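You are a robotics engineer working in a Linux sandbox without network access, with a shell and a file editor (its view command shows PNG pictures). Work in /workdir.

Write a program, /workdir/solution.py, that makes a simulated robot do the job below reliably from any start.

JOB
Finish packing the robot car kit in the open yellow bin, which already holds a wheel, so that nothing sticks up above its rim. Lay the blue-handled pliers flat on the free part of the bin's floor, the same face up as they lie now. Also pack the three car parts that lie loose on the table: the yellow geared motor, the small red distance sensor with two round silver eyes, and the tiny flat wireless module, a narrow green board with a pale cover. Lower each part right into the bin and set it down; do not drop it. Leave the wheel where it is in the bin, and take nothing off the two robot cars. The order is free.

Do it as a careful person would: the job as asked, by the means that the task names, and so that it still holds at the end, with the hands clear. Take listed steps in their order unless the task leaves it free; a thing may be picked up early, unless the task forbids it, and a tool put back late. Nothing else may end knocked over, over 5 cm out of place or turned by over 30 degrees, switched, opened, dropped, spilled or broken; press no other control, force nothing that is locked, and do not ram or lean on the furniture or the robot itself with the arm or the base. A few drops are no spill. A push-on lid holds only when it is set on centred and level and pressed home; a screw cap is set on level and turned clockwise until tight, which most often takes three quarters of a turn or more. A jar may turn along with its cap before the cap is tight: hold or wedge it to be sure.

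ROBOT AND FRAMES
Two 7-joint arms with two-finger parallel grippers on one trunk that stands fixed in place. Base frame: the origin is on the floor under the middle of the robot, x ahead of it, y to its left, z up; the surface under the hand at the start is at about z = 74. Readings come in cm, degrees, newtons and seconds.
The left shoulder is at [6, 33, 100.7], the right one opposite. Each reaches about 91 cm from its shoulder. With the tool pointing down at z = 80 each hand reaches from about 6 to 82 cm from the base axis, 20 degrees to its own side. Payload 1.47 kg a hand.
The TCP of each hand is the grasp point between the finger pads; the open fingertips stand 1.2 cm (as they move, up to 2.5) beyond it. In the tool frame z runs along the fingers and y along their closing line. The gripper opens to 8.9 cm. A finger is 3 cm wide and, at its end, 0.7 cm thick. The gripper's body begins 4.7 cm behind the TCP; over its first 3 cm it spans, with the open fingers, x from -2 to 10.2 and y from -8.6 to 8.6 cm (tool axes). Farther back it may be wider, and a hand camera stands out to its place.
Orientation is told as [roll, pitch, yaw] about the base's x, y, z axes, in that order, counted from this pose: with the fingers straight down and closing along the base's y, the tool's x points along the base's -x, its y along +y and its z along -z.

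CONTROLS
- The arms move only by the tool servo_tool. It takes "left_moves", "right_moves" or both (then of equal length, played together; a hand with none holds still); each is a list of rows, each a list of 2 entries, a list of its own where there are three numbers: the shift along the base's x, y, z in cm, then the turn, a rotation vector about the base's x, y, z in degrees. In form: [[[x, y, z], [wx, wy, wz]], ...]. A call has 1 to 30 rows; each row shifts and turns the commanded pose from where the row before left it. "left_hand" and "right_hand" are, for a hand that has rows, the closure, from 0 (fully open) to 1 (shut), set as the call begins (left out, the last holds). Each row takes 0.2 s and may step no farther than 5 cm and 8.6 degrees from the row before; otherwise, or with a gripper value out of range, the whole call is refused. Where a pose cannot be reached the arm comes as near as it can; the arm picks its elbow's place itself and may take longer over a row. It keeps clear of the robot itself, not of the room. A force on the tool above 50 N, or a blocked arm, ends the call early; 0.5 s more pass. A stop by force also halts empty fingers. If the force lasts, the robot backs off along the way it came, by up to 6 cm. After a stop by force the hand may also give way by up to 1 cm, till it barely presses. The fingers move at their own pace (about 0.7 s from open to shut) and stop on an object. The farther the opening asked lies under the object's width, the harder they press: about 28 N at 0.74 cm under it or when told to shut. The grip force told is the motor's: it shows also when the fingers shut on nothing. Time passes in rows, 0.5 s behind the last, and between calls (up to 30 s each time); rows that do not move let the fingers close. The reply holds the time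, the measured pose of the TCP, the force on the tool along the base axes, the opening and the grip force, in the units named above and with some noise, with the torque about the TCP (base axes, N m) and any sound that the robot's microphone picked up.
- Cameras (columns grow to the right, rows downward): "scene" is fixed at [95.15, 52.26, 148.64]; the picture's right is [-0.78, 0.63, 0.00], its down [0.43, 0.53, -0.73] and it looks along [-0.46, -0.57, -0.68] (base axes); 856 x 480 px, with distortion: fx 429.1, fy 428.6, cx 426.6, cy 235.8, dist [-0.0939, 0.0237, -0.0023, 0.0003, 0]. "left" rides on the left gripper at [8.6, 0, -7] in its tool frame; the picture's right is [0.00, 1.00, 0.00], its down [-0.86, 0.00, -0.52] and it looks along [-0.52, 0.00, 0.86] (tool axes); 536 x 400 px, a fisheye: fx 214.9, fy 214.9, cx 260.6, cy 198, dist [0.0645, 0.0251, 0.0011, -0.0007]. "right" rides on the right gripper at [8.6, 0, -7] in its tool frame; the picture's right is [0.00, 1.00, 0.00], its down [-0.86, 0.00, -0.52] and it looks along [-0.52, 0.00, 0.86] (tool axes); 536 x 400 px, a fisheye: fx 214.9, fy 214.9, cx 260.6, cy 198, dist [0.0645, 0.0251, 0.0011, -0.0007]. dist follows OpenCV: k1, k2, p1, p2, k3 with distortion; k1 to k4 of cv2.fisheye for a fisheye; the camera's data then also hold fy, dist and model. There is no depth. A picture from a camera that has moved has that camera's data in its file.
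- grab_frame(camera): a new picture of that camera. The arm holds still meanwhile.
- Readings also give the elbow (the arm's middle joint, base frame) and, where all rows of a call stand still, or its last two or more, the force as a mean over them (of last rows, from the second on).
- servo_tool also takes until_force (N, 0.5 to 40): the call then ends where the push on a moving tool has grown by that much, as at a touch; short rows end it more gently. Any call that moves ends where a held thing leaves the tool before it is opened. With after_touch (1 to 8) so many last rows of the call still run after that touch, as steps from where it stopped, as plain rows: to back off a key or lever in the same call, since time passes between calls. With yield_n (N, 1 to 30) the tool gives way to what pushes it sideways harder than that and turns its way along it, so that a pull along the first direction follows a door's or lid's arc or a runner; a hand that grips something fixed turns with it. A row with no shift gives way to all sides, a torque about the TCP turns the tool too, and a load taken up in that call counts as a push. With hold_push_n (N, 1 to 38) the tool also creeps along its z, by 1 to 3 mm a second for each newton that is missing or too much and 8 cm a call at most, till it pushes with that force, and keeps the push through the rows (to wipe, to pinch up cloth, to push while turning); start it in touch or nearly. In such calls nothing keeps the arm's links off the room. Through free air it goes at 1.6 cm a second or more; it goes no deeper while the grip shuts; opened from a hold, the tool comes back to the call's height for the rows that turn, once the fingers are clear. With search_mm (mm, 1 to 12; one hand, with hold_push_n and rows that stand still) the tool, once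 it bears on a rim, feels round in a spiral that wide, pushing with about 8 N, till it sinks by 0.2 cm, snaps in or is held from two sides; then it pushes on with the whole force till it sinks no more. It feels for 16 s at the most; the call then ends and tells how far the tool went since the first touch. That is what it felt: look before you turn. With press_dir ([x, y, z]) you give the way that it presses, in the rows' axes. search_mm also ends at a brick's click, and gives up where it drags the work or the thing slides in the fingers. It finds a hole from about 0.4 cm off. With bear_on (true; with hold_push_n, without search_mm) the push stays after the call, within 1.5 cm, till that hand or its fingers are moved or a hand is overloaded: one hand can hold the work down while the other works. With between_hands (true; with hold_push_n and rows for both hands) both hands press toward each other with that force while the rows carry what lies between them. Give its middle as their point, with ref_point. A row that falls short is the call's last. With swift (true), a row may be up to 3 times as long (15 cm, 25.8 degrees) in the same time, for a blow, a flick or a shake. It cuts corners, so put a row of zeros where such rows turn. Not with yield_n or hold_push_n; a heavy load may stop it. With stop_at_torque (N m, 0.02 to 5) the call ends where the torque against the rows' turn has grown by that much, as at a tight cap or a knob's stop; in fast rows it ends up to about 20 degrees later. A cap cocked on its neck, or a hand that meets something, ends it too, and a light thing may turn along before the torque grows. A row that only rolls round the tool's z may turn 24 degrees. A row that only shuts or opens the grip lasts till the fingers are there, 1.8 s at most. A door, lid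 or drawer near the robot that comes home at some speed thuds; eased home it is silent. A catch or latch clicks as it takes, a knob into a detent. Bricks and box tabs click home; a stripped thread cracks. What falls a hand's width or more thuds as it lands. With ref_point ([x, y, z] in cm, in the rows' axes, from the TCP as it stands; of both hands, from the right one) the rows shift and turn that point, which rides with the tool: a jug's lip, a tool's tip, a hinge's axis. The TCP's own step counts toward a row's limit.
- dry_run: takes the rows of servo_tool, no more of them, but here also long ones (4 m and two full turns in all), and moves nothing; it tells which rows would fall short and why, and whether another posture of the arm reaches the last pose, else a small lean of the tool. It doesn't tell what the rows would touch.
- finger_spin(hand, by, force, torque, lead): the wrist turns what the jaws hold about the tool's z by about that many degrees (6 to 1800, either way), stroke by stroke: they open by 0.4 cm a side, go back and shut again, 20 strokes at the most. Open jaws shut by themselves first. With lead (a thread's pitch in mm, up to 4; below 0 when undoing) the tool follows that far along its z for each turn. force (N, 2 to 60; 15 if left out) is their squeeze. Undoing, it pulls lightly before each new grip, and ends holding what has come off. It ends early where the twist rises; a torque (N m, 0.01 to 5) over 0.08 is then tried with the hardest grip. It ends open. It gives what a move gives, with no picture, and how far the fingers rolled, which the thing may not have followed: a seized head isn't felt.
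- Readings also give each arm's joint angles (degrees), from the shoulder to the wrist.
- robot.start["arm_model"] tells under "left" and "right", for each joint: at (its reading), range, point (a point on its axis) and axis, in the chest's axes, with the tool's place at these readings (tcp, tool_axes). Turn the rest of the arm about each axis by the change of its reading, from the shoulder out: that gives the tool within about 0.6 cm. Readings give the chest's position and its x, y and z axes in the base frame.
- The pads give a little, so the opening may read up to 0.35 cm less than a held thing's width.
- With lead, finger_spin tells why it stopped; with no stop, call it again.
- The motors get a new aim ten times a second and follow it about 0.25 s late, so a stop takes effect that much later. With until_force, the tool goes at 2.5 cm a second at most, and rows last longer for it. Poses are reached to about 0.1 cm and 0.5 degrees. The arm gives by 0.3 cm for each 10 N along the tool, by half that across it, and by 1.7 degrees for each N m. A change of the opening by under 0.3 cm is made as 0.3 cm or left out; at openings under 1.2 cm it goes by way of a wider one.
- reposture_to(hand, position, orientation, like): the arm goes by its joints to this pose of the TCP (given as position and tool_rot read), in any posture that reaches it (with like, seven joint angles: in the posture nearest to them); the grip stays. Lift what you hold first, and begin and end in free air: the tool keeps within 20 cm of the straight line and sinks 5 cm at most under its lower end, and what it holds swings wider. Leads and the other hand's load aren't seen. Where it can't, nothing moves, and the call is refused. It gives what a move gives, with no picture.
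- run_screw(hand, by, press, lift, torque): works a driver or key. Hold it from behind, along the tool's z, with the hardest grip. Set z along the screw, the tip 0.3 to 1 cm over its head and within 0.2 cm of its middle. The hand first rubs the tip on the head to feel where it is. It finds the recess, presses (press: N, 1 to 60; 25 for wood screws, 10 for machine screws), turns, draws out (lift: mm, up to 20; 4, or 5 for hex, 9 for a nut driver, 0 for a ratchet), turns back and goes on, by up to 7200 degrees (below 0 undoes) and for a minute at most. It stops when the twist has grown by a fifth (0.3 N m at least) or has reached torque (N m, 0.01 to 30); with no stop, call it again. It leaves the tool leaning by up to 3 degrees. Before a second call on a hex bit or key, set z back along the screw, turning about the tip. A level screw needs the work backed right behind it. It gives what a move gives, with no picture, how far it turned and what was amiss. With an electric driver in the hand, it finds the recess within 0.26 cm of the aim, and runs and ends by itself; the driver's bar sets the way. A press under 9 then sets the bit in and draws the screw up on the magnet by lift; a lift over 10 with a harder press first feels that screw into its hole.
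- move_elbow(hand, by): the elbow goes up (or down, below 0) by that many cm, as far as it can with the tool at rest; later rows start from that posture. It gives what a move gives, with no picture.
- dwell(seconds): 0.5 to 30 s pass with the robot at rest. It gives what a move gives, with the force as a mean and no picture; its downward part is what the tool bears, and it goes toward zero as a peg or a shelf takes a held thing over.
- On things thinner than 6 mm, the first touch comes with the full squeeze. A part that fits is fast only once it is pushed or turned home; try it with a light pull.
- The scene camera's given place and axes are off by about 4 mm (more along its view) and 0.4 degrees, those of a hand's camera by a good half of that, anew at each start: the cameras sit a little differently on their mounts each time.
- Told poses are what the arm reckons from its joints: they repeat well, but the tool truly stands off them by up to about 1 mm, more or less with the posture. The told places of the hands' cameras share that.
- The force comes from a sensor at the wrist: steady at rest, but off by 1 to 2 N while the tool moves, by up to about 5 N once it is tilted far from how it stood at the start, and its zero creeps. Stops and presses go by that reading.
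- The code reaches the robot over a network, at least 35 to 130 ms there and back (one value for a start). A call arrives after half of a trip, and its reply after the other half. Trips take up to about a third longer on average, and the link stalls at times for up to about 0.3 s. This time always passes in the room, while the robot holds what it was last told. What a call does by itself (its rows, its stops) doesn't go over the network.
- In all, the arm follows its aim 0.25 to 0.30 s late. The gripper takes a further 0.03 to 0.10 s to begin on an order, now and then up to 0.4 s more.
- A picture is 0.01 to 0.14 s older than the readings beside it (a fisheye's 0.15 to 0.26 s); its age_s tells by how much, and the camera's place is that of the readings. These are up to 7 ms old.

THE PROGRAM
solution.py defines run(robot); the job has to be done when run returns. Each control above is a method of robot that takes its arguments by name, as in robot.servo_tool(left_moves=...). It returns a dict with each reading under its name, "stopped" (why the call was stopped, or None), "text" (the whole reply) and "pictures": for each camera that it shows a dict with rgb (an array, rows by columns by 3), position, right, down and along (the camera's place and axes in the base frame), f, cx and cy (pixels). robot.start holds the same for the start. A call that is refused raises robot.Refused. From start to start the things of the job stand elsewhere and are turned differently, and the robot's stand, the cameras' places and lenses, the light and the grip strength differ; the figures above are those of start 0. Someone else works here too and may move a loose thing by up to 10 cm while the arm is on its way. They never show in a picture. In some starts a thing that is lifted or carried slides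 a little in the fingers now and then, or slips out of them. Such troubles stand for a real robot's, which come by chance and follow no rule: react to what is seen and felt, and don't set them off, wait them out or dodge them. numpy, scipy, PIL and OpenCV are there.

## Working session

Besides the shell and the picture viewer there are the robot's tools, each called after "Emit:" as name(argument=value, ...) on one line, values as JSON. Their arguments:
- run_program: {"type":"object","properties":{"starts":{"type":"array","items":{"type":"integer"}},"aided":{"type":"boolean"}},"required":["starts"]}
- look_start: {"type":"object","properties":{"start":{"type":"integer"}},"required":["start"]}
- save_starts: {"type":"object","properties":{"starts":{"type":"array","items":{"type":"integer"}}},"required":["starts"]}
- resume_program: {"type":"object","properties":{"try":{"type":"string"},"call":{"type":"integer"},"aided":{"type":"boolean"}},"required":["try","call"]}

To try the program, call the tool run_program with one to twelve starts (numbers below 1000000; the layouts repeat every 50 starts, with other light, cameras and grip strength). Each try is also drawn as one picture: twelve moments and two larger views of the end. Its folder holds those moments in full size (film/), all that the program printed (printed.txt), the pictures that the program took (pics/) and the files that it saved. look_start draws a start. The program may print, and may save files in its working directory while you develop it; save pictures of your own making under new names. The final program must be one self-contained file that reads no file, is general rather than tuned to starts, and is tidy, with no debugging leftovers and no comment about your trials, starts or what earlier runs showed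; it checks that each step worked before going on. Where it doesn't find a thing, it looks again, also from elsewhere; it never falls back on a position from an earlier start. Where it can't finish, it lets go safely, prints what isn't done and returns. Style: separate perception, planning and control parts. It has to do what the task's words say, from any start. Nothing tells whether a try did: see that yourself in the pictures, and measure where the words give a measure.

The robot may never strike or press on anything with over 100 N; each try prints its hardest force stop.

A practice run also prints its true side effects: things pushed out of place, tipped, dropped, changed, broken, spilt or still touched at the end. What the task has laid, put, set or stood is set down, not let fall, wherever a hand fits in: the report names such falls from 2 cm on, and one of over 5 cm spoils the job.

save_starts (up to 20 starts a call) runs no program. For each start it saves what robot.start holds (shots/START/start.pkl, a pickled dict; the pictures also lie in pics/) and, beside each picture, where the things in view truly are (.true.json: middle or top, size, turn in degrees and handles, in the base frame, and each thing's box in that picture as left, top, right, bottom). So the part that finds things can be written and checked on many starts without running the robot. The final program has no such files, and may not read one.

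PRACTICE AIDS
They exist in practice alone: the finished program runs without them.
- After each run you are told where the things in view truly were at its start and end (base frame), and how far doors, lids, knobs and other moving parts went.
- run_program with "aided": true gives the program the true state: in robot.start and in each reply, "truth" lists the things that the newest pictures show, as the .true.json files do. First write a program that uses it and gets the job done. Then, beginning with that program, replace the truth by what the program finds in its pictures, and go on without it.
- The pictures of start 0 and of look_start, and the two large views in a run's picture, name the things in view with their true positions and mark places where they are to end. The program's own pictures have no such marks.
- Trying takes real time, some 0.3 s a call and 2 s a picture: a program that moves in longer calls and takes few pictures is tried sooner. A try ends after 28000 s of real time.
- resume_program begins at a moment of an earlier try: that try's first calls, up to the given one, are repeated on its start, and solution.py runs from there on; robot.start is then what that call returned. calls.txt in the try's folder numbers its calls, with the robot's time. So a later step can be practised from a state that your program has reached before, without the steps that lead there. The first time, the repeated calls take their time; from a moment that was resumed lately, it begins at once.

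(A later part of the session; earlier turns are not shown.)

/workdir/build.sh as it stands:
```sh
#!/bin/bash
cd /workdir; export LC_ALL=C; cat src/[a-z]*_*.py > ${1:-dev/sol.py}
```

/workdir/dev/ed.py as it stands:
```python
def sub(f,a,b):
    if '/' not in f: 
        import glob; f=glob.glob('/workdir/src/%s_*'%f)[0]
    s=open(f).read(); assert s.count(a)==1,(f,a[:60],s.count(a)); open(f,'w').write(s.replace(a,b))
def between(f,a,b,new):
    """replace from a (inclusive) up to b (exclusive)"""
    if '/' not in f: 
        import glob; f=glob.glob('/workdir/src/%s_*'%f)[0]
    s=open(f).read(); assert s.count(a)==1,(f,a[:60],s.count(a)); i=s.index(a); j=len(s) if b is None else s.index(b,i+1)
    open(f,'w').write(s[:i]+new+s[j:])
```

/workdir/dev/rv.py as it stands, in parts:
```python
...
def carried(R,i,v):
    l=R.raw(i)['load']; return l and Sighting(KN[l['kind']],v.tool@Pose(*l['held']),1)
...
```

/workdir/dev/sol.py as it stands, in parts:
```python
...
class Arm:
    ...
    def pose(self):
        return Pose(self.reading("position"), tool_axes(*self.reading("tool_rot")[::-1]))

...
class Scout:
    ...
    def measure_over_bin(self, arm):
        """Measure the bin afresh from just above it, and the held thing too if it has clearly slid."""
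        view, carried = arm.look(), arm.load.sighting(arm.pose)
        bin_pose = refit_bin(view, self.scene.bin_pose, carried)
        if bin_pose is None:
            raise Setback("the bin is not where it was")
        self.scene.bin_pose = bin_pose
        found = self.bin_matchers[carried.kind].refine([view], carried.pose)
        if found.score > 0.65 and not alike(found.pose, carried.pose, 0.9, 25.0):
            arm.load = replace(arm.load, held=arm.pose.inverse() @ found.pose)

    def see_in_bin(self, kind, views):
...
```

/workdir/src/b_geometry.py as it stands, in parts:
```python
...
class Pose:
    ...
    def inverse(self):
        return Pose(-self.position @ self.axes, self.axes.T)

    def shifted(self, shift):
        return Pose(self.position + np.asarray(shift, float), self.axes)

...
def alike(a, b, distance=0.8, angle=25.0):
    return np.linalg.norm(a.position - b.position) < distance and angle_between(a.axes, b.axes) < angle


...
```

View /workdir/pics/a.png

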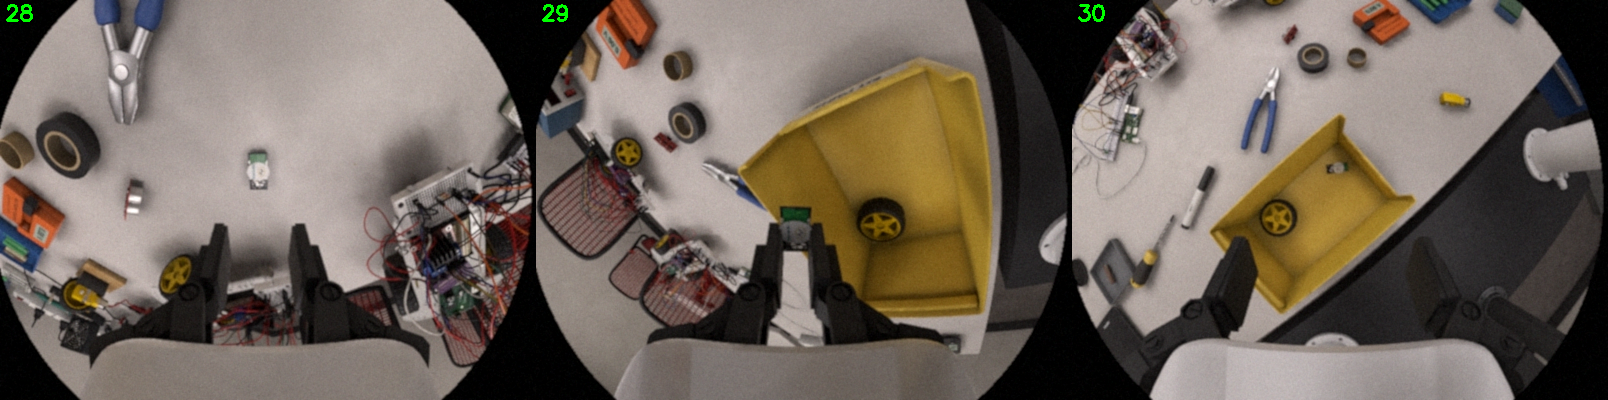

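```bash
cd /workdir/dev && python3 - <<'E'
from ed import *
sub('h','''        if found.score > 0.65 and not alike(found.pose, carried.pose, 0.9, 25.0):
            arm.load = replace(arm.load, held=arm.pose.inverse() @ found.pose)
''','''        slide = found.pose.position - carried.pose.position
        if found.score > 0.65 and np.linalg.norm(slide) > 0.9:
            arm.load = replace(arm.load, held=arm.pose.inverse() @ carried.pose.shifted(slide))
''')
E
cd ..; cat src/a_head.py; sed -n '1,/^class Kinematics/p' src/b_geometry.py; cat src/c_view.py
```

```text
"""Pack the pliers, the geared motor, the distance sensor and the wireless module into the yellow bin.

Parts: geometry (hand, arm, things, bin), perception (camera pictures only), planning (grasps, set-downs,
viewpoints) and control (moves and the job itself). Lengths are in cm, angles in degrees, forces in N.
"""
import contextlib
import functools
import heapq
import itertools
from dataclasses import dataclass, field, replace

import cv2
import numpy as np
from scipy import ndimage
from scipy.optimize import minimize
from scipy.spatial.transform import Rotation

# ======================================================================================================
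# Geometry
# ======================================================================================================

TABLE_Z = 74.0
FULL_OPENING = 8.9
FINGERS_DOWN = np.diag([-1.0, 1.0, -1.0])
UP = np.array([0.0, 0.0, 1.0])


def turn(yaw=0.0, pitch=0.0, roll=0.0):
    return Rotation.from_euler("ZYX", [yaw, pitch, roll], degrees=True).as_matrix()


def tool_axes(yaw, tilt=0.0, lean=0.0):
    """Tool axes as columns. Tilt raises the camera's side, lean turns about the fingers' width."""
    return turn(yaw, tilt, lean) @ FINGERS_DOWN


def tool_angles(axes):
    """Yaw, tilt and lean of the tool."""
    return Rotation.from_matrix(axes @ FINGERS_DOWN).as_euler("ZYX", degrees=True)


def wrap(angle):
    return (angle + 180.0) % 360.0 - 180.0


def bearing(vector):
    return float(np.degrees(np.arctan2(vector[1], vector[0])))


def heading(angle):
    return turn(angle)[:, 0]


def steps(low, high, spacing):
    return np.linspace(low, high, int(np.ceil(abs(high - low) / spacing - 1e-6)) + 1)


def lattice(*axes):
    return np.stack(np.meshgrid(*axes, indexing="ij"), -1).reshape(-1, len(axes)).astype(float)


def segment(a, b, spacing):
    a, b = np.asarray(a, float), np.asarray(b, float)
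    return np.linspace(a, b, len(steps(0, np.linalg.norm(b - a), spacing)))


def polyline(corners, spacing):
    return np.vstack([segment(a, b, spacing) for a, b in zip(corners[:-1], corners[1:])])


def box_surface(x, y, z, spacing):
    points = lattice(*(steps(*span, spacing) for span in (x, y, z)))
    low, high = points.min(0), points.max(0)
    return points[(np.isclose(points, low) | np.isclose(points, high)).any(1)]


@dataclass
class Pose:
    """A place and axes (as columns) in the frame of whatever holds it."""
    position: np.ndarray
    axes: np.ndarray

    def apply(self, points):
        return np.asarray(points, float) @ self.axes.T + self.position

    def inverse(self):
        return Pose(-self.position @ self.axes, self.axes.T)

    def shifted(self, shift):
        return Pose(self.position + np.asarray(shift, float), self.axes)

    def __matmul__(self, other):
        return Pose(self.apply(other.position), self.axes @ other.axes)


def angle_between(first, second):
    return np.degrees(np.arccos(np.clip(((first * second).sum() - 1) / 2, -1, 1)))


def alike(a, b, distance=0.8, angle=25.0):
    return np.linalg.norm(a.position - b.position) < distance and angle_between(a.axes, b.axes) < angle


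def flat_pose(x, y, yaw, z=TABLE_Z):
    return Pose(np.array([x, y, z], float), turn(yaw))


def tip_reach(opening):
    """How far the fingertips stand beyond the TCP; the linkage pushes them out as they close."""
    return np.sqrt(5.5 ** 2 - (opening / 2 - 0.9) ** 2) - 3.0


def finger_parts(opening):
    """Point sets of the tips, shanks and links of both fingers, in the tool frame."""
    tip, inner = tip_reach(opening), opening / 2
    knuckle = np.array([0.0, 5.3 + 0.42 * opening, -3.6 - 0.25 * opening])
    link = polyline([[0, inner + 0.2, tip - 4], [0, inner + 1.5, tip - 3.3], knuckle,
                     [0, 5.0, knuckle[2] - 2.3]], 0.7)
    parts = [box_surface((-1.5, 1.5), (inner, inner + 0.7), (tip - 1.0, tip), 0.75),
             box_surface((-1.5, 1.5), (inner, inner + 1.0), (tip - 4.0, tip - 1.0), 1.0),
             np.vstack([link + [side, 0, 0] for side in (-0.6, 0.6)])]
    return parts + [part * [1, -1, 1] for part in parts]


def body_points():
    """Surface points of the gripper's body, its camera and the wrist flange, in the tool frame."""
    parts = [box_surface((-5.7, -3.3), (-1.6, 1.6), (-11.6, -8.0), 1.2),
             lattice(steps(-2, 3, 1.7), steps(-4, 4, 1.6), [-4.6]),
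             segment([3.6, 0, -11.3], [8, 0, -8.4], 0.6)]
    for z in steps(-4.6, -15.1, 1.0):
        share = (-4.6 - z) / 10.5
        back, front = -2 - 1.7 * share, 3 + 0.7 * share
        half, cut = 5.25 - 0.55 * share ** 2, 0.8 + 1.7 * share
        side = polyline([[back, 0, z], [back, half - cut, z], [back + cut, half, z], [front - cut, half, z],
                         [front, half - cut, z], [front, 0, z]], 1.3)
        parts += [side, side * [1, -1, 1]]
    for y in (-1.3, 0.0, 1.3):
        parts.append(polyline([[7.4, y, -7.5], [9.6, y, -6.3], [10.9, y, -8.3], [8.9, y, -9.5], [7.4, y, -7.5]], 1.0))
    circle = np.array([heading(angle) for angle in range(0, 360, 20)])
    parts += [circle * 4.6 + [0, 0, z] for z in steps(-16.5, -28.5, 1.5)]
    return np.unique(np.vstack(parts).round(2), axis=0)


BODY_POINTS = body_points()


@functools.lru_cache(maxsize=None)
def hand_points(opening):
    return np.vstack(finger_parts(opening) + [BODY_POINTS])


class Kinematics:
# ======================================================================================================
# Perception
# ======================================================================================================

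def sample(image, pixels):
    """Bilinear values of an image at any array of pixel places."""
    flat = np.ascontiguousarray(pixels, np.float32).reshape(-1, 2)
    count = len(flat)
    grid = np.zeros((-(-count // 1024) * 1024, 2), np.float32)
    grid[:count] = flat
    values = cv2.remap(image, grid.reshape(-1, 1024, 2), None, cv2.INTER_LINEAR, borderMode=cv2.BORDER_CONSTANT)
    return values.reshape((-1,) + image.shape[2:])[:count].reshape(pixels.shape[:-1] + image.shape[2:])


def disc(radius):
    return (np.hypot(*np.mgrid[-radius:radius + 1, -radius:radius + 1]) < radius + 0.5).astype(np.uint8)


class Camera:
    """A hand's fisheye camera: its lens and its mount in the tool frame."""

    def __init__(self, picture, tool):
        self.focal = np.array([picture["f"], picture["fy"]])
        self.centre = np.array([picture["cx"], picture["cy"]])
        self.lens = np.array(picture["dist"], float)
        self.mount = tool.inverse() @ self.told_pose(picture)
        height, width = picture["rgb"].shape[:2]
        self.size = (height, width)
        across = (np.stack(np.meshgrid(np.arange(width), np.arange(height)), -1) - self.centre) / self.focal
        bent = np.linalg.norm(across, axis=-1) + 1e-9
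        table = np.linspace(0, 1.6, 400)
        angle = np.interp(bent, self.bend(table), table)
        self.rays = np.dstack([across * (np.sin(angle) / bent)[..., None], np.cos(angle)])
        self.usable = (bent < 1.2) & (across[..., 1] < 0.57)

    @staticmethod
    def told_pose(picture):
        return Pose(np.array(picture["position"], float),
                    np.array([picture["right"], picture["down"], picture["along"]], float).T)

    def bend(self, angle):
        return angle * np.polyval(np.r_[self.lens[::-1], 1.0], angle * angle)

    def pixels(self, local):
        """Pixel places of points given in the camera's frame."""
        radius = np.hypot(local[..., 0], local[..., 1]) + 1e-9
        scale = self.bend(np.minimum(np.arctan2(radius, local[..., 2]), 1.6)) / radius
        return local[..., :2] * scale[..., None] * self.focal + self.centre

    def tool_pixels(self, points, offset=0.0):
        return self.pixels(self.mount.inverse().apply(points) - offset)

    def calibrate(self, pictures):
        """Find how far the camera sits off its told place, from the outline of the open fingertips."""
        brightest = np.max([picture["rgb"] for picture in pictures], axis=0).mean(2).astype(np.float32)
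        bright = cv2.GaussianBlur(np.minimum(brightest, np.percentile(brightest[self.usable], 15)), (0, 0), 0.8)
        tip, inner = tip_reach(FULL_OPENING), FULL_OPENING / 2
        edges = [([1.5, inner + 0.2, tip], [1.5, inner + 0.6, tip]),
                 ([-1.2, inner, tip - 0.1], [1.0, inner, tip - 0.1]),
                 ([-1.5, inner, tip - 2.4], [-1.5, inner, tip - 0.6])]
        points, normals = [], []
        for side, (a, b) in itertools.product((1, -1), edges):
            line = np.linspace(a, b, 8) * [1, side, 1]
            run = np.gradient(self.tool_pixels(line), axis=0)
            points.append(line)
            normals.append(side * run[:, ::-1] * [1, -1] / np.linalg.norm(run, axis=1, keepdims=True))
        points, normals = np.vstack(points), np.vstack(normals)

        def contrast(offsets, reach):
            pixels = self.tool_pixels(points, offsets[..., None, :])
            return (sample(bright, pixels + reach * normals) - sample(bright, pixels - reach * normals)).mean(-1)

        offset = np.zeros(3)
        for span, reach in ((0.8, 2.0), (0.16, 1.2), (0.04, 1.2)):
            offsets = offset + lattice(*[np.linspace(-span, span, 17)] * 3)
            offset = offsets[np.argmax(contrast(offsets, reach))]
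        self.mount = self.mount.shifted(self.mount.axes @ offset)


class View:
    """One picture with its camera's pose, its colours relative to the table's and its bare-table mask."""

    def __init__(self, camera, picture, tool, opening):
        self.camera = camera
        self.tool = tool
        self.pose = Pose(tool.apply(camera.mount.position), camera.told_pose(picture).axes)
        self.rays = (camera.rays @ self.pose.axes.T).astype(np.float32)
        self.fingers = self.covered([camera.tool_pixels(part) for part in finger_parts(opening)], 1)
        self.visible = camera.usable & ~self.fingers
        logs = np.log(cv2.GaussianBlur(picture["rgb"].astype(np.float32), (0, 0), 0.6) + 10.0)
        light = logs @ np.float32([0.3, 0.5, 0.2])
        colour = np.dstack([light, logs[..., 0] - logs[..., 1], logs[..., 2] - logs[..., 1]])
        slope = np.hypot(*np.gradient(cv2.GaussianBlur(light, (0, 0), 0.9)))
        table = self.table_pixels(colour, slope)
        self.colour = colour - np.median(colour[table], axis=0)
        self.bare = self.bare_table(slope, table)
        self.layers = np.dstack([self.colour, self.visible * (1 + self.bare)]).astype(np.float32)

    def covered(self, outlines, margin):
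        """The mask of the hulls of sets of pixel places, widened by a margin."""
        mask = np.zeros(self.camera.size, np.uint8)
        for outline in outlines:
            cv2.fillConvexPoly(mask, cv2.convexHull(outline.round().astype(np.int32)), 1)
        return cv2.dilate(mask, disc(margin)) > 0

    def patch(self, sighting, margin):
        return self.covered([self.pixels(sighting.pose.apply(sighting.kind.points(20.0)))], margin)

    def table_pixels(self, colour, slope):
        """The bright, smooth and nearly grey pixels below the horizon: mostly the table's top."""
        grey = self.visible & (self.rays[..., 2] < -0.3) & (np.abs(colour[..., 1:]).max(2) < 0.3)
        if grey.sum() < 500:
            return self.visible
        lit = grey & (colour[..., 0] > np.percentile(colour[grey][:, 0], 90) - 0.35)
        return lit & (slope <= np.percentile(slope[lit], 80))

    def bare_table(self, slope, table):
        """Large grey regions without edges or lines; soft shadows count as table."""
        light = self.colour[..., 0]
        tint = np.abs(cv2.GaussianBlur(self.colour, (0, 0), 1.2)[..., 1:]).max(2)
        detail = np.abs(cv2.GaussianBlur(light, (0, 0), 0.8) - cv2.GaussianBlur(light, (0, 0), 1.6))
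        smooth = detail < max(0.008, 5.0 * np.median(detail[table])) * (1 - np.minimum(light, 0))
        plain = self.visible & smooth & (slope < 0.045) & (tint < 0.08) & (light > -1.2)
        plain = cv2.morphologyEx(plain.astype(np.uint8), cv2.MORPH_OPEN, np.ones((3, 3), np.uint8))
        count, labels, stats, _ = cv2.connectedComponentsWithStats(plain, connectivity=4)
        area = stats[:, cv2.CC_STAT_AREA]
        level = np.bincount(labels.ravel(), light.ravel(), count) / np.maximum(area, 1)
        keep = (area > 500) & (level > -0.6)
        keep[0] = False
        return keep[labels]

    def evenly_lit(self):
        """The layers with each pixel's light taken against that of its neighbourhood."""
        light = self.colour[..., 0]
        ground = cv2.medianBlur(np.clip(200 + 60 * light, 0, 255).astype(np.uint8), 31).astype(np.float32)
        return np.dstack([1.3 * (light - (cv2.GaussianBlur(ground, (0, 0), 2) - 200) / 60), self.layers[..., 1:]])

    def pixels(self, points):
        return self.camera.pixels((points - self.pose.position) @ self.pose.axes)

    def ground(self, mask, height=0.0):
        """Where the rays of the masked pixels meet the level that high above the table."""
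        rays = self.rays[mask]
        length = (TABLE_Z + height - self.pose.position[2]) / np.minimum(rays[:, 2], -1e-3)
        return self.pose.position + rays * length[:, None]
```

```bash
cd /workdir; cat src/d_match.py src/e_bin.py src/f_space.py
```

```text
def ramp(value, low, high):
    return np.clip((value - low) / (high - low), 0.0, 1.0)


def likeness(name, colour):
    """How well colours (light, red minus green, blue minus green; logs, relative to the ground) fit a name."""
    light, red, blue = colour[..., 0], colour[..., 1], colour[..., 2]
    if name == "blue":
        return ramp(blue - red, 0.12, 0.55) * ramp(blue, 0.05, 0.2)
    if name == "yellow":
        return ramp(-blue, 0.3, 1.1) * ramp(red, 0.6, 0.4)
    if name == "red":
        return ramp(red, 0.08, 0.45) * ramp(blue, -0.45, -0.2)
    if name == "green":
        return ramp(-red, 0.04, 0.35) * ramp(blue, 0.05, -0.08) * ramp(light, 0.0, -0.3)
    grey = ramp(np.maximum(np.abs(red), np.abs(blue)), 0.45, 0.12)
    if name == "dark":
        return ramp(light, -0.1, -0.7) * (0.3 + 0.7 * grey)
    if name == "metal":
        return grey
    if name == "white":
        return grey * ramp(light, -0.2, 0.2)
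    return grey * ramp(light, -0.6, -0.1)


@dataclass
class Sighting:
    """Where a thing is and how well the pictures bear that out; a score of 0 stands for a mere guess."""
    kind: Kind
    pose: Pose
    score: float


class Matcher:
    """Finds one kind of thing on the table by laying its outline, as each camera would see it, over the pictures."""
    LEVEL = TABLE_Z
    WITNESSES = 2
    WEIGHTS = {"rim": 2.0, "halo": 0.7, "metal": 0.7}

    def __init__(self, kind):
        self.kind = kind
        self.outlines = {}

    def layers(self, view):
        return view.layers

    def fit(self, name, colour, bare):
        """How well colours, and whether they are the bare table's, suit the part of the outline with that name."""
        if name == "halo":
            return 0.12 + 0.88 * bare
        if name == "rim":
            return (1 - likeness(self.kind.mark.colour, colour)) * likeness("pale", colour)
        return likeness(name, colour) * (1 - 0.9 * bare)

    def outline(self, direction):
        """The points seen along a direction in the thing's frame, by colour, with a rim and a halo around them."""
        key = tuple(np.round(6 * direction / np.linalg.norm(direction)).astype(int))
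        if key not in self.outlines:
            self.outlines[key] = self.cast(np.array(key) / np.linalg.norm(key) + [1e-4, 2e-4, 3e-4])
        return self.outlines[key]

    def cast(self, direction):
        kind = self.kind
        first = np.array([1.0, 0, 0]) - direction * direction[0]
        first /= np.linalg.norm(first)
        plane = np.array([first, np.cross(direction, first)])
        spans = np.abs(kind.points(20.0) @ plane.T).max(0) + 1.8
        across = [steps(-span, span, kind.grain) for span in spans]
        origins = lattice(*across) @ plane
        depths = []
        for part in kind.blocks:
            start, run = part.pose.inverse().apply(origins), direction @ part.pose.axes
            ends = np.array([(-part.half - start) / run, (part.half - start) / run])
            enter, leave = ends.min(0).max(1), ends.max(0).min(1)
            depths.append(np.where(enter < leave, enter, np.inf))
        depth, colours = np.min(depths, axis=0), np.array([part.colour for part in kind.blocks])[np.argmin(depths, axis=0)]
        hit = np.isfinite(depth)
        apart, nearest = ndimage.distance_transform_edt(~hit.reshape(len(across[0]), -1), kind.grain, return_indices=True)
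        apart, depth = apart.ravel(), depth.reshape(apart.shape)[tuple(nearest)].ravel()
        surface = origins + depth[:, None] * direction
        groups = {"rim": surface[~hit & (apart < 3.1 * kind.grain)], "halo": surface[apart > 1.3][apart[apart > 1.3] < 1.7][::3]}
        groups.update({name: surface[hit & (colours == name)] for name in sorted(set(colours[hit]))})
        return {name: points for name, points in groups.items() if len(points) > 3}

    def scores(self, view, poses, thinning=1):
        """The fit (0 to 1) of nearly alike poses in one view, and the share of the thing that is in sight."""
        groups = self.outline((poses[0].position - view.pose.position) @ poses[0].axes)
        groups = {name: points[::thinning if len(points) > 12 * thinning else 1] for name, points in groups.items()}
        points = np.vstack(list(groups.values())) @ np.array([pose.axes.T for pose in poses])
        values = sample(self.layers(view), view.pixels(points + np.array([pose.position for pose in poses])[:, None]))
        ends = np.cumsum([len(group) for group in groups.values()])
        parts = dict(zip(groups, np.split(values, ends[:-1], axis=1)))
        grey = (parts["rim"][..., 3] > 0.99) * (likeness("metal", parts["rim"]) + 0.01) + 1e-6
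        ground = np.average(parts["rim"][..., 0], axis=1, weights=grey)
        total = np.full(len(poses), 0.0 if self.kind.mark.colour in groups else -3.0)
        weights = [self.WEIGHTS.get(name, 1.0) for name in parts]
        for (name, part), weight in zip(parts.items(), weights):
            fit = self.fit(name, part[..., :3] - np.outer(ground, [1, 0, 0])[:, None], np.maximum(part[..., 3] - 1, 0))
            seen = part[..., 3] > 0.99
            total += weight * np.log(((fit * seen).sum(1) + 0.3) / (seen.sum(1) + 1.0))
        in_sight = (values[:, ends[1]:, 3] > 0.99).mean(1)
        return np.exp(total / sum(weights)) * ramp(in_sight, 0.1, 0.55), in_sight

    def seeds(self, view):
        """Where patches like the thing's mark are seen."""
        mask = (self.fit(self.kind.mark.colour, self.layers(view), 0.0) > 0.45) & view.visible & (view.rays[..., 2] < -0.3)
        count, labels, stats, _ = cv2.connectedComponentsWithStats(mask.astype(np.uint8))
        if count < 2:
            return []
        places = view.ground(mask, self.LEVEL - TABLE_Z - self.kind.points(20.0)[:, 2].min())
        sizes = stats[1:, cv2.CC_STAT_AREA]
        middles = np.array([np.bincount(labels[mask], axis)[1:] for axis in places.T]).T / sizes[:, None]
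        ranges = np.linalg.norm(middles - view.pose.position, axis=1)
        areas = sizes * (ranges / view.camera.focal[0]) ** 2
        return middles[(areas > self.kind.mark.area[0]) & (areas < self.kind.mark.area[1]) & (ranges < 48) & (sizes > 5)]

    def guess(self, view, seed):
        """The best coarse pose in each way of lying that puts the thing's mark on the seed."""
        kind = self.kind
        shifts = lattice(*[np.array([-2.5, 0, 2.5]) * kind.grain] * 2, [0])
        found = []
        for roll in kind.rolls:
            level = kind.resting(0, 0, 0, roll, self.LEVEL)
            best = (0.0, None)
            for yaw in range(0, 360, 10 if kind is PLIERS else 20):
                axes = turn(yaw) @ level.axes
                poses = [Pose((seed - axes @ key + shift) * [1, 1, 0] + level.position, axes)
                         for key in self.kind.mark.points for shift in shifts]
                scores = self.scores(view, poses, thinning=5)[0]
                if scores.max() > best[0]:
                    best = (scores.max(), poses[int(np.argmax(scores))])
            found.append(Sighting(kind, best[1], best[0]))
        return found

    def best_views(self, views, pose):
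        """The views that bear a pose out best, among those that have it in sight."""
        rated = []
        for view in views:
            if np.linalg.norm(view.pose.position - pose.position) < 50:
                (score,), (seen,) = self.scores(view, [pose], thinning=2)
                if seen > 0.55:
                    rated.append((score * (0.7 + 0.3 * seen), view))
        return [view for _, view in sorted(rated, key=lambda item: -item[0])[:self.WITNESSES]]

    def refine(self, views, pose):
        """Shift and turn a pose on its level until it fits the views best."""
        moves = lattice([0, -1, 1], [0, -1, 1], [0, -1, 1])
        swing = np.degrees(1.5 / self.kind.points(20.0)[:, 0].max())
        for step in (0.3, 0.15, 0.07, 0.03):
            for _ in range(6):
                poses = [Pose(pose.position + [x, y, 0], turn(swing * yaw) @ pose.axes) for x, y, yaw in moves * step]
                scores = np.mean([self.scores(view, poses)[0] for view in views], axis=0)
                pose = poses[int(np.argmax(scores))]
                if np.argmax(scores) == 0:
                    break
        return Sighting(self.kind, pose, float(scores.max()))

    def search(self, views, allowed, hints=()):
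        """Sightings at allowed places, best first. Hinted poses are tried even where the thing's mark does not show."""
        guesses = [guess for view in views for seed in self.seeds(view) if allowed(seed)
                   for guess in self.guess(view, seed) if guess.score > 0.3]
        guesses += [Sighting(self.kind, pose, 1.0) for pose in hints]
        found, tried = [], []
        for guess in sorted(guesses, key=lambda item: -item.score):
            if len(tried) >= 12 + len(hints) or any(alike(guess.pose, other) for other in tried):
                continue
            tried.append(guess.pose)
            chosen = self.best_views(views, guess.pose)
            if len(chosen) >= min(len(views), self.WITNESSES - 1):
                found.append(self.refine(chosen, guess.pose))
        return sorted(found, key=lambda item: -item.score)


class ShadeMatcher(Matcher):
    """Suggests where the module may lie in deep shade: only its pattern of dark, pale and dark stands out there.

    Other things show that pattern too, so more views have to agree on a pose.
    """
    WITNESSES = 4

    def __init__(self):
        blocks = [replace(part, colour="pale" if part.colour == "white" else "dark") for part in MODULE.blocks]
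        super().__init__(replace(MODULE, blocks=blocks, mark=Mark("dark", [(-1.35, 0, 0)], (0.4, 4.0))))

    def layers(self, view):
        return view.evenly_lit

    def hints(self, views, allowed):
        poses = [sighting.pose for sighting in self.search(views, allowed)[:4]]
        return poses + [Pose(pose.position, turn(180) @ pose.axes) for pose in poses]


class BinMatcher(Matcher):
    """Finds a thing on the bin's yellow floor. The motor's own yellow is only a little brighter and stronger."""
    LEVEL = TABLE_Z + FLOOR_HEIGHT
    WEIGHTS = {"rim": 1.5, "halo": 0.0, "yellow": 2.5}

    def layers(self, view):
        return view.evenly_lit

    def fit(self, name, colour, bare):
        """In the bin's shade all colours are weaker, and those of small parts blur into yellow."""
        light, red, blue = colour[..., 0], colour[..., 1], colour[..., 2]
        if name == "rim":
            return ramp(-blue, 0.2, 0.5) * (ramp(-blue, 1.2, 0.9) if self.kind is MOTOR else 1)
        if name == "yellow":
            return ramp(-blue, 0.9, 1.2) * ramp(light, -0.2, 0.05)
        if name == "blue":
            return ramp(blue - red, -0.1, 0.3)
        if name == "green":
            return ramp(red, 0.08, -0.08) * ramp(blue, 0.0, -0.2)
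        if name == "red":
            return ramp(red, 0.13, 0.25) * ramp(blue, -0.65, -0.4)
        if name == "dark":
            return ramp(light, 0.05, -0.3) * ramp(blue, -0.7, -0.4)
        return ramp(blue, -0.6, -0.3) * ramp(blue - red, 0.2, 0.05) * ramp(light, -0.2 if name == "white" else -1.0, 0.0)


def yellow_outline(view, carried=None):
    """Rays along the outline of the large yellow patches, where neither hand, load nor frame cuts it."""
    hand = view.fingers | (view.patch(carried, 8) if carried else False)
    light, red, blue = np.moveaxis(view.colour, -1, 0)
    yellow = np.exp(light - 0.3 * red - 0.2 * blue) * ((np.exp(red) + 1) / 2 - np.exp(blue))
    mask = view.visible & (blue < -0.22) & (red > -0.05) & (red < 0.4)
    mask &= yellow > 0.45 * cv2.dilate(yellow, np.ones((5, 5), np.uint8))
    mask = cv2.morphologyEx(mask.astype(np.uint8), cv2.MORPH_CLOSE, np.ones((5, 5), np.uint8))
    _, labels, stats, _ = cv2.connectedComponentsWithStats(mask)
    areas = stats[labels, cv2.CC_STAT_AREA] * mask
    mask = areas > max(1200, 0.15 * areas.max())
    joined = (mask | (cv2.dilate(hand.astype(np.uint8), disc(3)) > 0)).astype(np.uint8)
    columns, rows = np.vstack(cv2.findContours(joined, cv2.RETR_EXTERNAL, cv2.CHAIN_APPROX_NONE)[0])[::4, 0].T
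    inner = cv2.erode((view.visible & ~hand).astype(np.uint8), disc(5), borderValue=0) > 0
    return view.rays[rows, columns][inner[rows, columns]]


def edge_gaps(pose, origins, rays):
    """How far each ray passes from the nearest of those edges that form the bin's silhouette."""
    origins, rays = pose.inverse().apply(origins), (rays @ pose.axes)[:, None]
    facing = np.einsum("efk,nk->nef", BIN_EDGE_FACES[..., :3], origins) - BIN_EDGE_FACES[..., 3]
    silhouette = (facing.prod(-1) < 0) | (np.abs(facing).min(-1) < 1.0)
    starts, runs = origins[:, None] - BIN_EDGES[:, 0], BIN_EDGES[:, 1] - BIN_EDGES[:, 0]
    starts = starts - (starts * rays).sum(-1, keepdims=True) * rays
    runs = runs - (runs * rays).sum(-1, keepdims=True) * rays
    share = np.clip((starts * runs).sum(-1) / ((runs * runs).sum(-1) + 1e-9), 0, 1)
    return np.where(silhouette, np.linalg.norm(starts - share[..., None] * runs, axis=-1), 100.0).min(1)


def fit_bin(views, guesses, scales, carried=None):
    """The bin's pose whose edges best follow the yellow outlines, and the share of them that it explains.

    Among fits that are about as good, the one from the first guess is taken.
    """
    outlines = [yellow_outline(view, carried) for view in views]
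    rays = np.vstack(outlines)
    origins = np.vstack([np.tile(view.pose.position, (len(part), 1)) for view, part in zip(views, outlines)])
    if len(rays) < 30:
        return None, 0.0

    def gaps(values, thinning=1):
        return edge_gaps(flat_pose(*values[:2], 5 * values[2]), origins[::thinning], rays[::thinning])

    def settle(values, scale, thinning):
        simplex = values + np.vstack([np.zeros(3), scale * np.eye(3)])
        return minimize(lambda trial: np.log1p((gaps(trial, thinning) / scale) ** 2).mean(), values, method="Nelder-Mead",
                        options={"initial_simplex": simplex, "xatol": 0.05 * scale, "fatol": 1.0})

    results = []
    for guess in guesses:
        values = np.r_[guess.position[:2], bearing(guess.axes[:, 0]) / 5]
        for scale in scales:
            result = settle(values, scale, 1 + len(rays) // 400)
            values = result.x
        results.append(result)
    best = min(results, key=lambda item: item.fun + 0.1 * (item is not results[0]))
    values = settle(best.x, scales[-1], 1).x
    return flat_pose(*values[:2], 5 * values[2]), float((gaps(values) < 0.4).mean())


def refit_bin(view, pose, carried):
    """The pose of a bin that may have been moved, from one view close above it, or None."""
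    for spread, scales in ((1.5, (0.6, 0.2)), (7.0, (3.0, 1.0, 0.2))):
        guesses = [pose.shifted(shift) for shift in lattice([0, -spread, spread], [0, -spread, spread], [0])]
        found, share = fit_bin([view], guesses, scales, carried)
        if share > 0.75:
            return found
    return None


def find_bin(views):
    """The bin's pose from several views, or None."""
    places = np.vstack([view.ground((likeness("yellow", view.colour) > 0.6) & view.visible, 6.0) for view in views])
    if len(places) < 2000:
        return None
    middle = np.median(places, axis=0)
    guesses = [flat_pose(middle[0], middle[1], yaw) for yaw in range(0, 360, 45)]
    pose, share = fit_bin(views, guesses, (3.0, 1.0, 0.25))
    return pose if share > 0.5 else None


def find_wheel(views, bin_pose):
    """The middle of the dark tyre in the bin, in the bin's frame."""
    middles = lattice(steps(-3.75, 3.75, 0.25), steps(-8, 8, 0.25), [WHEEL_HEIGHT])
    tyre = np.array([heading(angle) for angle in range(0, 360, 20)]) * (WHEEL_RADIUS - 0.3)
    points = bin_pose.apply(middles[:, None] + tyre)
    votes = np.zeros(len(middles))
    for view in views:
        if np.linalg.norm((view.pose.position - bin_pose.position)[:2]) < 25:
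            values = sample(view.layers, view.pixels(points))
            votes += (ramp(values[..., 0], -0.7, -1.2) * ramp(values[..., 2], -0.8, -0.4) * (values[..., 3] > 0.99)).mean(1)
    return middles[np.argmax(votes), :2]


class Field:
    """Distances to the nearest obstacle on a grid; outside the grid the nearest cell counts."""

    def __init__(self, origin, cell, values):
        self.origin, self.cell, self.values = np.asarray(origin, float), cell, values.astype(np.float32)

    def __call__(self, points):
        places = ((points - self.origin) / self.cell).reshape(-1, 3).T
        return ndimage.map_coordinates(self.values, places, order=1, mode="nearest").reshape(points.shape[:-1])


class Clutter:
    """The room that other things may take up: all that no camera has looked through onto the bare table."""
    CELL = 0.5
    LOW = np.array([10.25, -62.25, TABLE_Z + 0.25])
    HIGH = np.array([115.25, 62.25, TABLE_Z + 31.25])
    TALLEST = 21.0
    OVERHANG = 14.0

    def __init__(self):
        self.axes = [steps(low, high, self.CELL) for low, high in zip(self.LOW, self.HIGH)]
        self.solid = np.ones([len(axis) for axis in self.axes], bool)
        self.solid[:, :, self.axes[2] > TABLE_Z + self.TALLEST] = False
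        self.table = np.zeros(self.solid.shape[:2], bool)
        self.cached = None

    def carve(self, view, sightings, bin_pose):
        """Clear what a view shows to be empty. The bin and the things to pack are kept apart, as models.

        The line of sight to a thing is cleared only at its own level, as thin wires may cross it higher up.
        """
        empty = view.bare.astype(np.uint8)
        yellow = cv2.dilate((likeness("yellow", view.colour) > 0.4).astype(np.uint8), np.ones((9, 9), np.uint8))
        cells = np.argwhere(self.solid)
        points = (self.LOW + cells * self.CELL).astype(np.float32)
        offsets = points - view.pose.position
        ranges = np.linalg.norm(offsets, axis=1)
        near = (ranges < 60) & (offsets[:, 2] < -0.3 * ranges)
        cells, points, offsets, ranges = cells[near], points[near], offsets[near], ranges[near]
        if not len(cells):
            return
        pixels = view.pixels(points)
        needed = np.maximum(0.2 * view.camera.focal[0] / ranges, 1.0)

        def inside(mask):
            return sample(cv2.distanceTransform(mask * view.visible, cv2.DIST_L2, 3), pixels) > needed

        free = inside(empty)
        for sighting in sightings:
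            top = sighting.pose.apply(sighting.kind.points(20.0))[:, 2].max()
            free |= (points[:, 2] < top + self.CELL) & inside(empty | view.patch(sighting, 7))
        self.table[tuple(cells[free & (cells[:, 2] == 0), :2].T)] = True
        rim_level = points + offsets * ((TABLE_Z + RIM_HEIGHT / 2 - points[:, 2]) / offsets[:, 2])[:, None]
        towards_bin = (np.abs(bin_pose.inverse().apply(rim_level)[:, :2]) < [14, 18]).all(1)
        free |= towards_bin & (points[:, 2] > TABLE_Z + RIM_HEIGHT) & inside(empty | yellow)
        self.solid[tuple(cells[free].T)] = False
        self.cached = None

    def obstacles(self, bin_pose):
        """Solid cells that hang together with something standing on the table."""
        columns = lattice(self.axes[0], self.axes[1], [TABLE_Z])
        local = np.abs(bin_pose.inverse().apply(columns)[:, :2]).reshape(self.table.shape + (2,))
        under_bin = (local < [10.5, 14.7]).all(2)
        top = np.zeros(self.table.shape, np.uint8)
        cv2.fillConvexPoly(top, cv2.convexHull(np.argwhere(self.table)[:, ::-1].astype(np.int32)), 1)
        standing = self.solid[:, :, 0] & (cv2.erode(top, np.ones((13, 13), np.uint8)) > 0) & ~under_bin
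        apart = ndimage.distance_transform_edt(~standing) * self.CELL
        overhang = np.minimum(self.OVERHANG, 2.0 + 3.0 * (self.axes[2] - TABLE_Z))
        solid = self.solid & (apart[..., None] < overhang) & ~under_bin[..., None]
        roots = solid & (self.axes[2] < TABLE_Z + self.CELL)
        return ndimage.binary_dilation(roots, np.ones((3, 3, 3)), int(self.TALLEST / self.CELL), solid)

    def distances(self, bin_pose):
        if self.cached is None:
            self.cached = Field(self.LOW, self.CELL, ndimage.distance_transform_edt(~self.obstacles(bin_pose)) * self.CELL)
        return self.cached


class Watch:
    """Tells from pictures of the fixed camera how far the bulk of the clutter near a place has been pushed."""

    def __init__(self, picture, scene, place):
        level = scene.clutter.obstacles(scene.bin_pose)[:, :, 10]
        columns = lattice(*scene.clutter.axes[:2], [scene.clutter.axes[2][10]])
        bulk = columns[(ndimage.distance_transform_edt(level).ravel() > 4) & (np.linalg.norm(columns - place, axis=1) < 14)]
        camera = Camera.told_pose(picture).inverse()
        self.scale = camera.apply(place)[2] / picture["f"]
        self.grey = cv2.cvtColor(picture["rgb"], cv2.COLOR_RGB2GRAY)
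        mask = np.zeros_like(self.grey)
        if len(bulk):
            lens = np.array([[picture["f"], 0, picture["cx"]], [0, picture["fy"], picture["cy"]], [0, 0, 1]])
            for pixel in cv2.projectPoints(camera.apply(bulk), np.zeros(3), np.zeros(3), lens, np.array(picture["dist"], float))[0]:
                cv2.circle(mask, pixel[0].round().astype(int).tolist(), 2, 1, -1)
        self.corners = cv2.goodFeaturesToTrack(self.grey, 100, 0.02, 3, mask=mask)

    def shift(self, picture):
        """The median shift of the corners that can be followed there and back; zero if too few can."""
        if self.corners is None:
            return 0.0
        grey = cv2.cvtColor(picture["rgb"], cv2.COLOR_RGB2GRAY)
        there = cv2.calcOpticalFlowPyrLK(self.grey, grey, self.corners, None, winSize=(11, 11), maxLevel=2)[0]
        back = cv2.calcOpticalFlowPyrLK(grey, self.grey, there, None, winSize=(11, 11), maxLevel=2)[0]
        shifts = np.linalg.norm(there - self.corners, axis=-1)[np.linalg.norm(back - self.corners, axis=-1) < 1.0]
        return float(np.median(shifts)) * self.scale if len(shifts) >= 8 else 0.0


@dataclass
class Scene:
    """All that is known of the table. The wheel and the packed things are kept in the bin's frame."""
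    bin_pose: Pose
    wheel: np.ndarray
    clutter: Clutter = field(default_factory=Clutter)
    loose: dict = field(default_factory=dict)
    packed: dict = field(default_factory=dict)

    def guess(self, kind, pose):
        """Note where a thing should lie; it has to be looked for before it is taken."""
        self.loose[kind] = Sighting(kind, pose, 0.0)

    def in_bin(self, point):
        return bool((np.abs(self.bin_pose.inverse().apply(point)[:2]) < [7.3, 11.5]).all())

    def on_bin_floor(self, point):
        return self.in_bin(point) and np.linalg.norm(self.bin_pose.inverse().apply(point)[:2] - self.wheel) > WHEEL_RADIUS - 0.5

    def lies_clear(self, kind):
        """Whether a packed thing lies beside the wheel and the others rather than on them."""
        fixed, packed = self.prisms(self.packed[kind].apply(kind.points()), kind)
        return min(apart.min() for apart, _ in fixed[-1:] + packed) > -0.55

    def done(self, kind):
        return kind in self.packed and kind not in self.loose

    def prisms(self, places, *without):
        """For the bin's walls and wheel, and for what is packed: level distances from places in its frame, and heights."""
        def prism(part):
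            corners = part.pose.apply(lattice(*np.c_[-part.half, part.half]))
            axes = turn(bearing(part.pose.axes[:, 0]))
            half = np.abs((corners - part.pose.position) @ axes).max(0)
            return Block(part.colour, Pose(part.pose.position, axes), np.r_[half[:2], 1e3]).distance(places), corners[:, 2].max()

        wheel = (np.linalg.norm(places[..., :2] - self.wheel, axis=-1) - WHEEL_RADIUS, WHEEL_HEIGHT)
        packed = [prism(replace(part, pose=pose @ part.pose))
                  for kind, pose in self.packed.items() if kind not in without for part in kind.blocks]
        return [prism(wall) for wall in BIN_WALLS] + [wheel], packed

    def obstacle_field(self, *without):
        """Distances from the clutter, the bin and the things other than the given ones."""
        clutter = self.clutter
        values = clutter.distances(self.bin_pose).values.copy()
        places = lattice(clutter.axes[0], clutter.axes[1], [TABLE_Z]).reshape(values.shape[:2] + (3,))
        near = np.linalg.norm(places - self.bin_pose.position, axis=-1) < 30
        fixed, packed = self.prisms(self.bin_pose.inverse().apply(places[near]), *without)
        values[near] = np.minimum(values[near], prism_distances(fixed + packed, clutter.axes[2] - TABLE_Z))
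        for kind, sighting in self.loose.items():
            if kind not in without:
                near = np.linalg.norm(places - sighting.pose.position, axis=-1) < 18
                points = places[near][:, None] + np.outer(clutter.axes[2] - TABLE_Z, UP)
                values[near] = np.minimum(values[near], kind.distance(sighting.pose.inverse().apply(points)))
        return Field(clutter.LOW, clutter.CELL, values)


def prism_distances(prisms, heights):
    """Distances from upright prisms, for each of their places and each of the heights."""
    result = np.float32(100.0)
    for apart, top in prisms:
        above = (heights - top).astype(np.float32)
        apart = apart[..., None].astype(np.float32)
        distance = np.hypot(np.maximum(apart, 0), np.maximum(above, 0)) + np.minimum(np.maximum(apart, above), 0)
        result = np.minimum(result, distance)
    return result
```

```bash
cd /workdir; ./build.sh; awk 'length>120' dev/sol.py | wc -l; awk 'length>125' dev/sol.py | wc -l; awk 'length>130' dev/sol.py | wc -l; for f in src/*.py; do awk -v f=${f:4:2} 'length>120 {print f":"NR": "$0}' $f; done
```

```text
53
25
15
bb:53:     the others, with x counted toward the wheel's side; for the pliers it is how far their front half may reach that way.
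bb:90:     [block("yellow", (-0.4, 3.15), (-0.92, 0.92), (-1.1, 1.1)), block("yellow", (-1.55, -0.4), (-0.9, 0.9), (-0.9, 0.9)),
bb:91:      block("pale", (-2.6, -1.55), (-0.75, 0.75), (-0.9, 0.9)), block("dark", (-3.1, -2.6), (-0.75, 0.75), (-0.85, 0.85))],
bb:100:     [Site((0, 0, 0), (0, 1, 0), 1.6), Site((0, 0, 0), (0, 0, 1), 2.1), Site((0, 0.2, 0), (1, 0, 0), 4.5, 0.5)], 0.12, 0.74, (3.8, -4.2))
bb:113: BIN_FACES = {"side": (1, 0, 0, 7.8), "back": (0, 1, 0, 12.2), "front": (0, -1, 0, 12.2), "top": (0, 0, 1, 0), "foot": (0, 0, -1, 0)}
bb:118:     ((7.11, -11.01, 0), (7.47, -11.74, 12.3), "side", "front"), ((0, -11.75, 6.36), (6.5, -11.75, 6.36), "front", "top"),
d_:77:         depth, colours = np.min(depths, axis=0), np.array([part.colour for part in kind.blocks])[np.argmin(depths, axis=0)]
d_:79:         apart, nearest = ndimage.distance_transform_edt(~hit.reshape(len(across[0]), -1), kind.grain, return_indices=True)
d_:82:         groups = {"rim": surface[~hit & (apart < 3.1 * kind.grain)], "halo": surface[apart > 1.3][apart[apart > 1.3] < 1.7][::3]}
d_:107:         mask = (self.fit(self.kind.mark.colour, self.layers(view), 0.0) > 0.45) & view.visible & (view.rays[..., 2] < -0.3)
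d_:116:         return middles[(areas > self.kind.mark.area[0]) & (areas < self.kind.mark.area[1]) & (ranges < 48) & (sizes > 5)]
d_:217:         return ramp(blue, -0.6, -0.3) * ramp(blue - red, 0.2, 0.05) * ramp(light, -0.2 if name == "white" else -1.0, 0.0)
e_:47:         return minimize(lambda trial: np.log1p((gaps(trial, thinning) / scale) ** 2).mean(), values, method="Nelder-Mead",
e_:92:             votes += (ramp(values[..., 0], -0.7, -1.2) * ramp(values[..., 2], -0.8, -0.4) * (values[..., 3] > 0.99)).mean(1)
f_:76:             self.cached = Field(self.LOW, self.CELL, ndimage.distance_transform_edt(~self.obstacles(bin_pose)) * self.CELL)
f_:86:         bulk = columns[(ndimage.distance_transform_edt(level).ravel() > 4) & (np.linalg.norm(columns - place, axis=1) < 14)]
f_:93:             for pixel in cv2.projectPoints(camera.apply(bulk), np.zeros(3), np.zeros(3), lens, np.array(picture["dist"], float))[0]:
f_:125:         return self.in_bin(point) and np.linalg.norm(self.bin_pose.inverse().apply(point)[:2] - self.wheel) > WHEEL_RADIUS - 0.5
f_:136:         """For the bin's walls and wheel, and for what is packed: level distances from places in its frame, and heights."""
f_:141:             return Block(part.colour, Pose(part.pose.position, axes), np.r_[half[:2], 1e3]).distance(places), corners[:, 2].max()
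g_:39:     return [pose for start, end in zip(poses, poses[1:]) if not alike(start, end, 0.05, 0.3) for pose in blend(start, end, spacing)]
g_:60:     shifts = [0 * back, 0.5 * back, back] + [pull * heading(home + side) for pull in (2.5, 5, 10, 16, 24) for side in (0, 40, -40)]
g_:79:         pose = at_height(Pose(place - pull * heading(outward) - axes @ mount.position, axes), hand_points(FULL_OPENING), height)
g_:160:         return Load(self.kind, self.site, local.shifted([0, -point[1], 0]), self.site.width, up * np.sign(thing.axes[2] @ up))
g_:316:     """The pose high above from which an arm comes down to a grasp, or None if it cannot get there and lift the thing."""
g_:369:     options = [(cost + angle_between(pose.axes, axes) / 200 + sum(alike(pose, other, 2.0, 40.0) for other in shunned), pose)
g_:378:     return min(ends, key=lambda end: sum(np.maximum(0, 1.5 - obstacles(pose.apply(load.points))).sum() for pose in blend(tool, end, 1.0)))
g_:382:     """Ways between two poses at one height: direct, or turning the upright tool at the end, at the start or within easy reach."""
g_:413:     """For each place on the table, how far it lies outside (or inside) the obstacles; a hand needs more room higher up."""
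g_:420:     """A pose near the tool's, and turned like it, that sets the held thing down in the open with room for the next grasp."""
g_:442:     The jaws go in along their length on a course, from `run_up` before the thing, and at the end draw back by `run_out`.
g_:443:     Each kind of stroke gives the thing's `track` and the pliers' two `legs`: going in, where they may push something, and leaving.
g_:458:         return type(self) is type(other) and abs(self.course - other.course) < 20 and alike(self.thing.pose, other.thing.pose, 2.5, 181.0)
g_:463:     """The jaws go in beside the thing and push it across, swinging like a wiper. They meet it at `contact` ahead of the pliers' middle."""
g_:502:     """The jaws go in over a flat thing and dip behind it; their sloping underside then draws it back by its far edge."""
g_:522:         dipped = at_height(Pose(thing.position + behind * along - corners[:, 0].max() * axes[:, 0], axes), corners, TABLE_Z)
g_:526:                 drawn_back(dipped, range(self.length + 1)) + drawn_back(raised, self.length + steps(0, self.run_out, 1.5))]
g_:534:     for course, length, side, contact, swing in itertools.product(range(-90, 91, 10), (6, 9, 12, 15), (1, -1), (5.2, 6.2), (0, 20, 40, 60)):
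g_:588:     grasps = [grasp for grasp in grasp_choices(PLIERS, pliers) if grasp.site.point[0] < -3 and not grasp.lean and grasp.tilt < 50]
g_:597:     """A pick of the pliers and a stroke to make with them, or two Nones. As a last resort the hand may graze the clutter's fringe."""
g_:610:                 and all(way_up(kinematics, obstacles, tool.shifted(UP * 2), load.points, SAFE_Z) for tool in (tools[0], tools[-1]))):
h_:80:         rows = [[(b.position - a.position).tolist(), Rotation.from_matrix(b.axes @ a.axes.T).as_rotvec(degrees=True).tolist()]
h_:116:         return self.servo([[[0.0, 0.0, -0.08], [0.0, 0.0, 0.0]]] * int(np.ceil(depth / 0.08)), until_force=force) is not None
h_:191:         return min(self.arms.values(), key=lambda arm: np.linalg.norm(place - arm.kinematics.shoulder) - 8 * (arm is self.active))
h_:248:         return matcher.search(views, allowed, ShadeMatcher().hints(views, allowed) if in_shade and kind is MODULE else [])
h_:262:         found = [sighting for sighting in self.sightings(kind, views, expected) if near(sighting) or sighting.score >= kind.sure]
h_:267:         in_sight = [sighting for kind, sighting in self.scene.loose.items() if self.matchers[kind].scores(view, [sighting.pose])[0][0] > 0.4]
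h_:304:         return self.look_low(place + axes @ [*offset, 0] for offset in ((-15, 0), (-11, 8), (-11, -8), (-9, 0), (-5, 5), (-5, -5)))
h_:363:         found = self.sightings(kind, views, scene.bin_pose @ scene.packed[kind] if kind in scene.packed else scene.bin_pose)
h_:422:         if not self.scout.recognise(kind, [view], expected) or not alike(self.scene.loose[kind].pose, expected, 1.5, 15.0):
h_:467:         arm.travel(through([arm.pose, arm.load.cradled(top), top, goal]) if arm.load.site.free_side else blend(arm.pose, goal, 3.0))
h_:541:         """Make a stroke with the held pliers. They give a little in the fingers as their jaws come to rest on the table."""
h_:606:             pick, stroke = plan_rake(self.scene, self.scene.loose[kind], self.chains, self.shunned[PLIERS], self.strokes)
```

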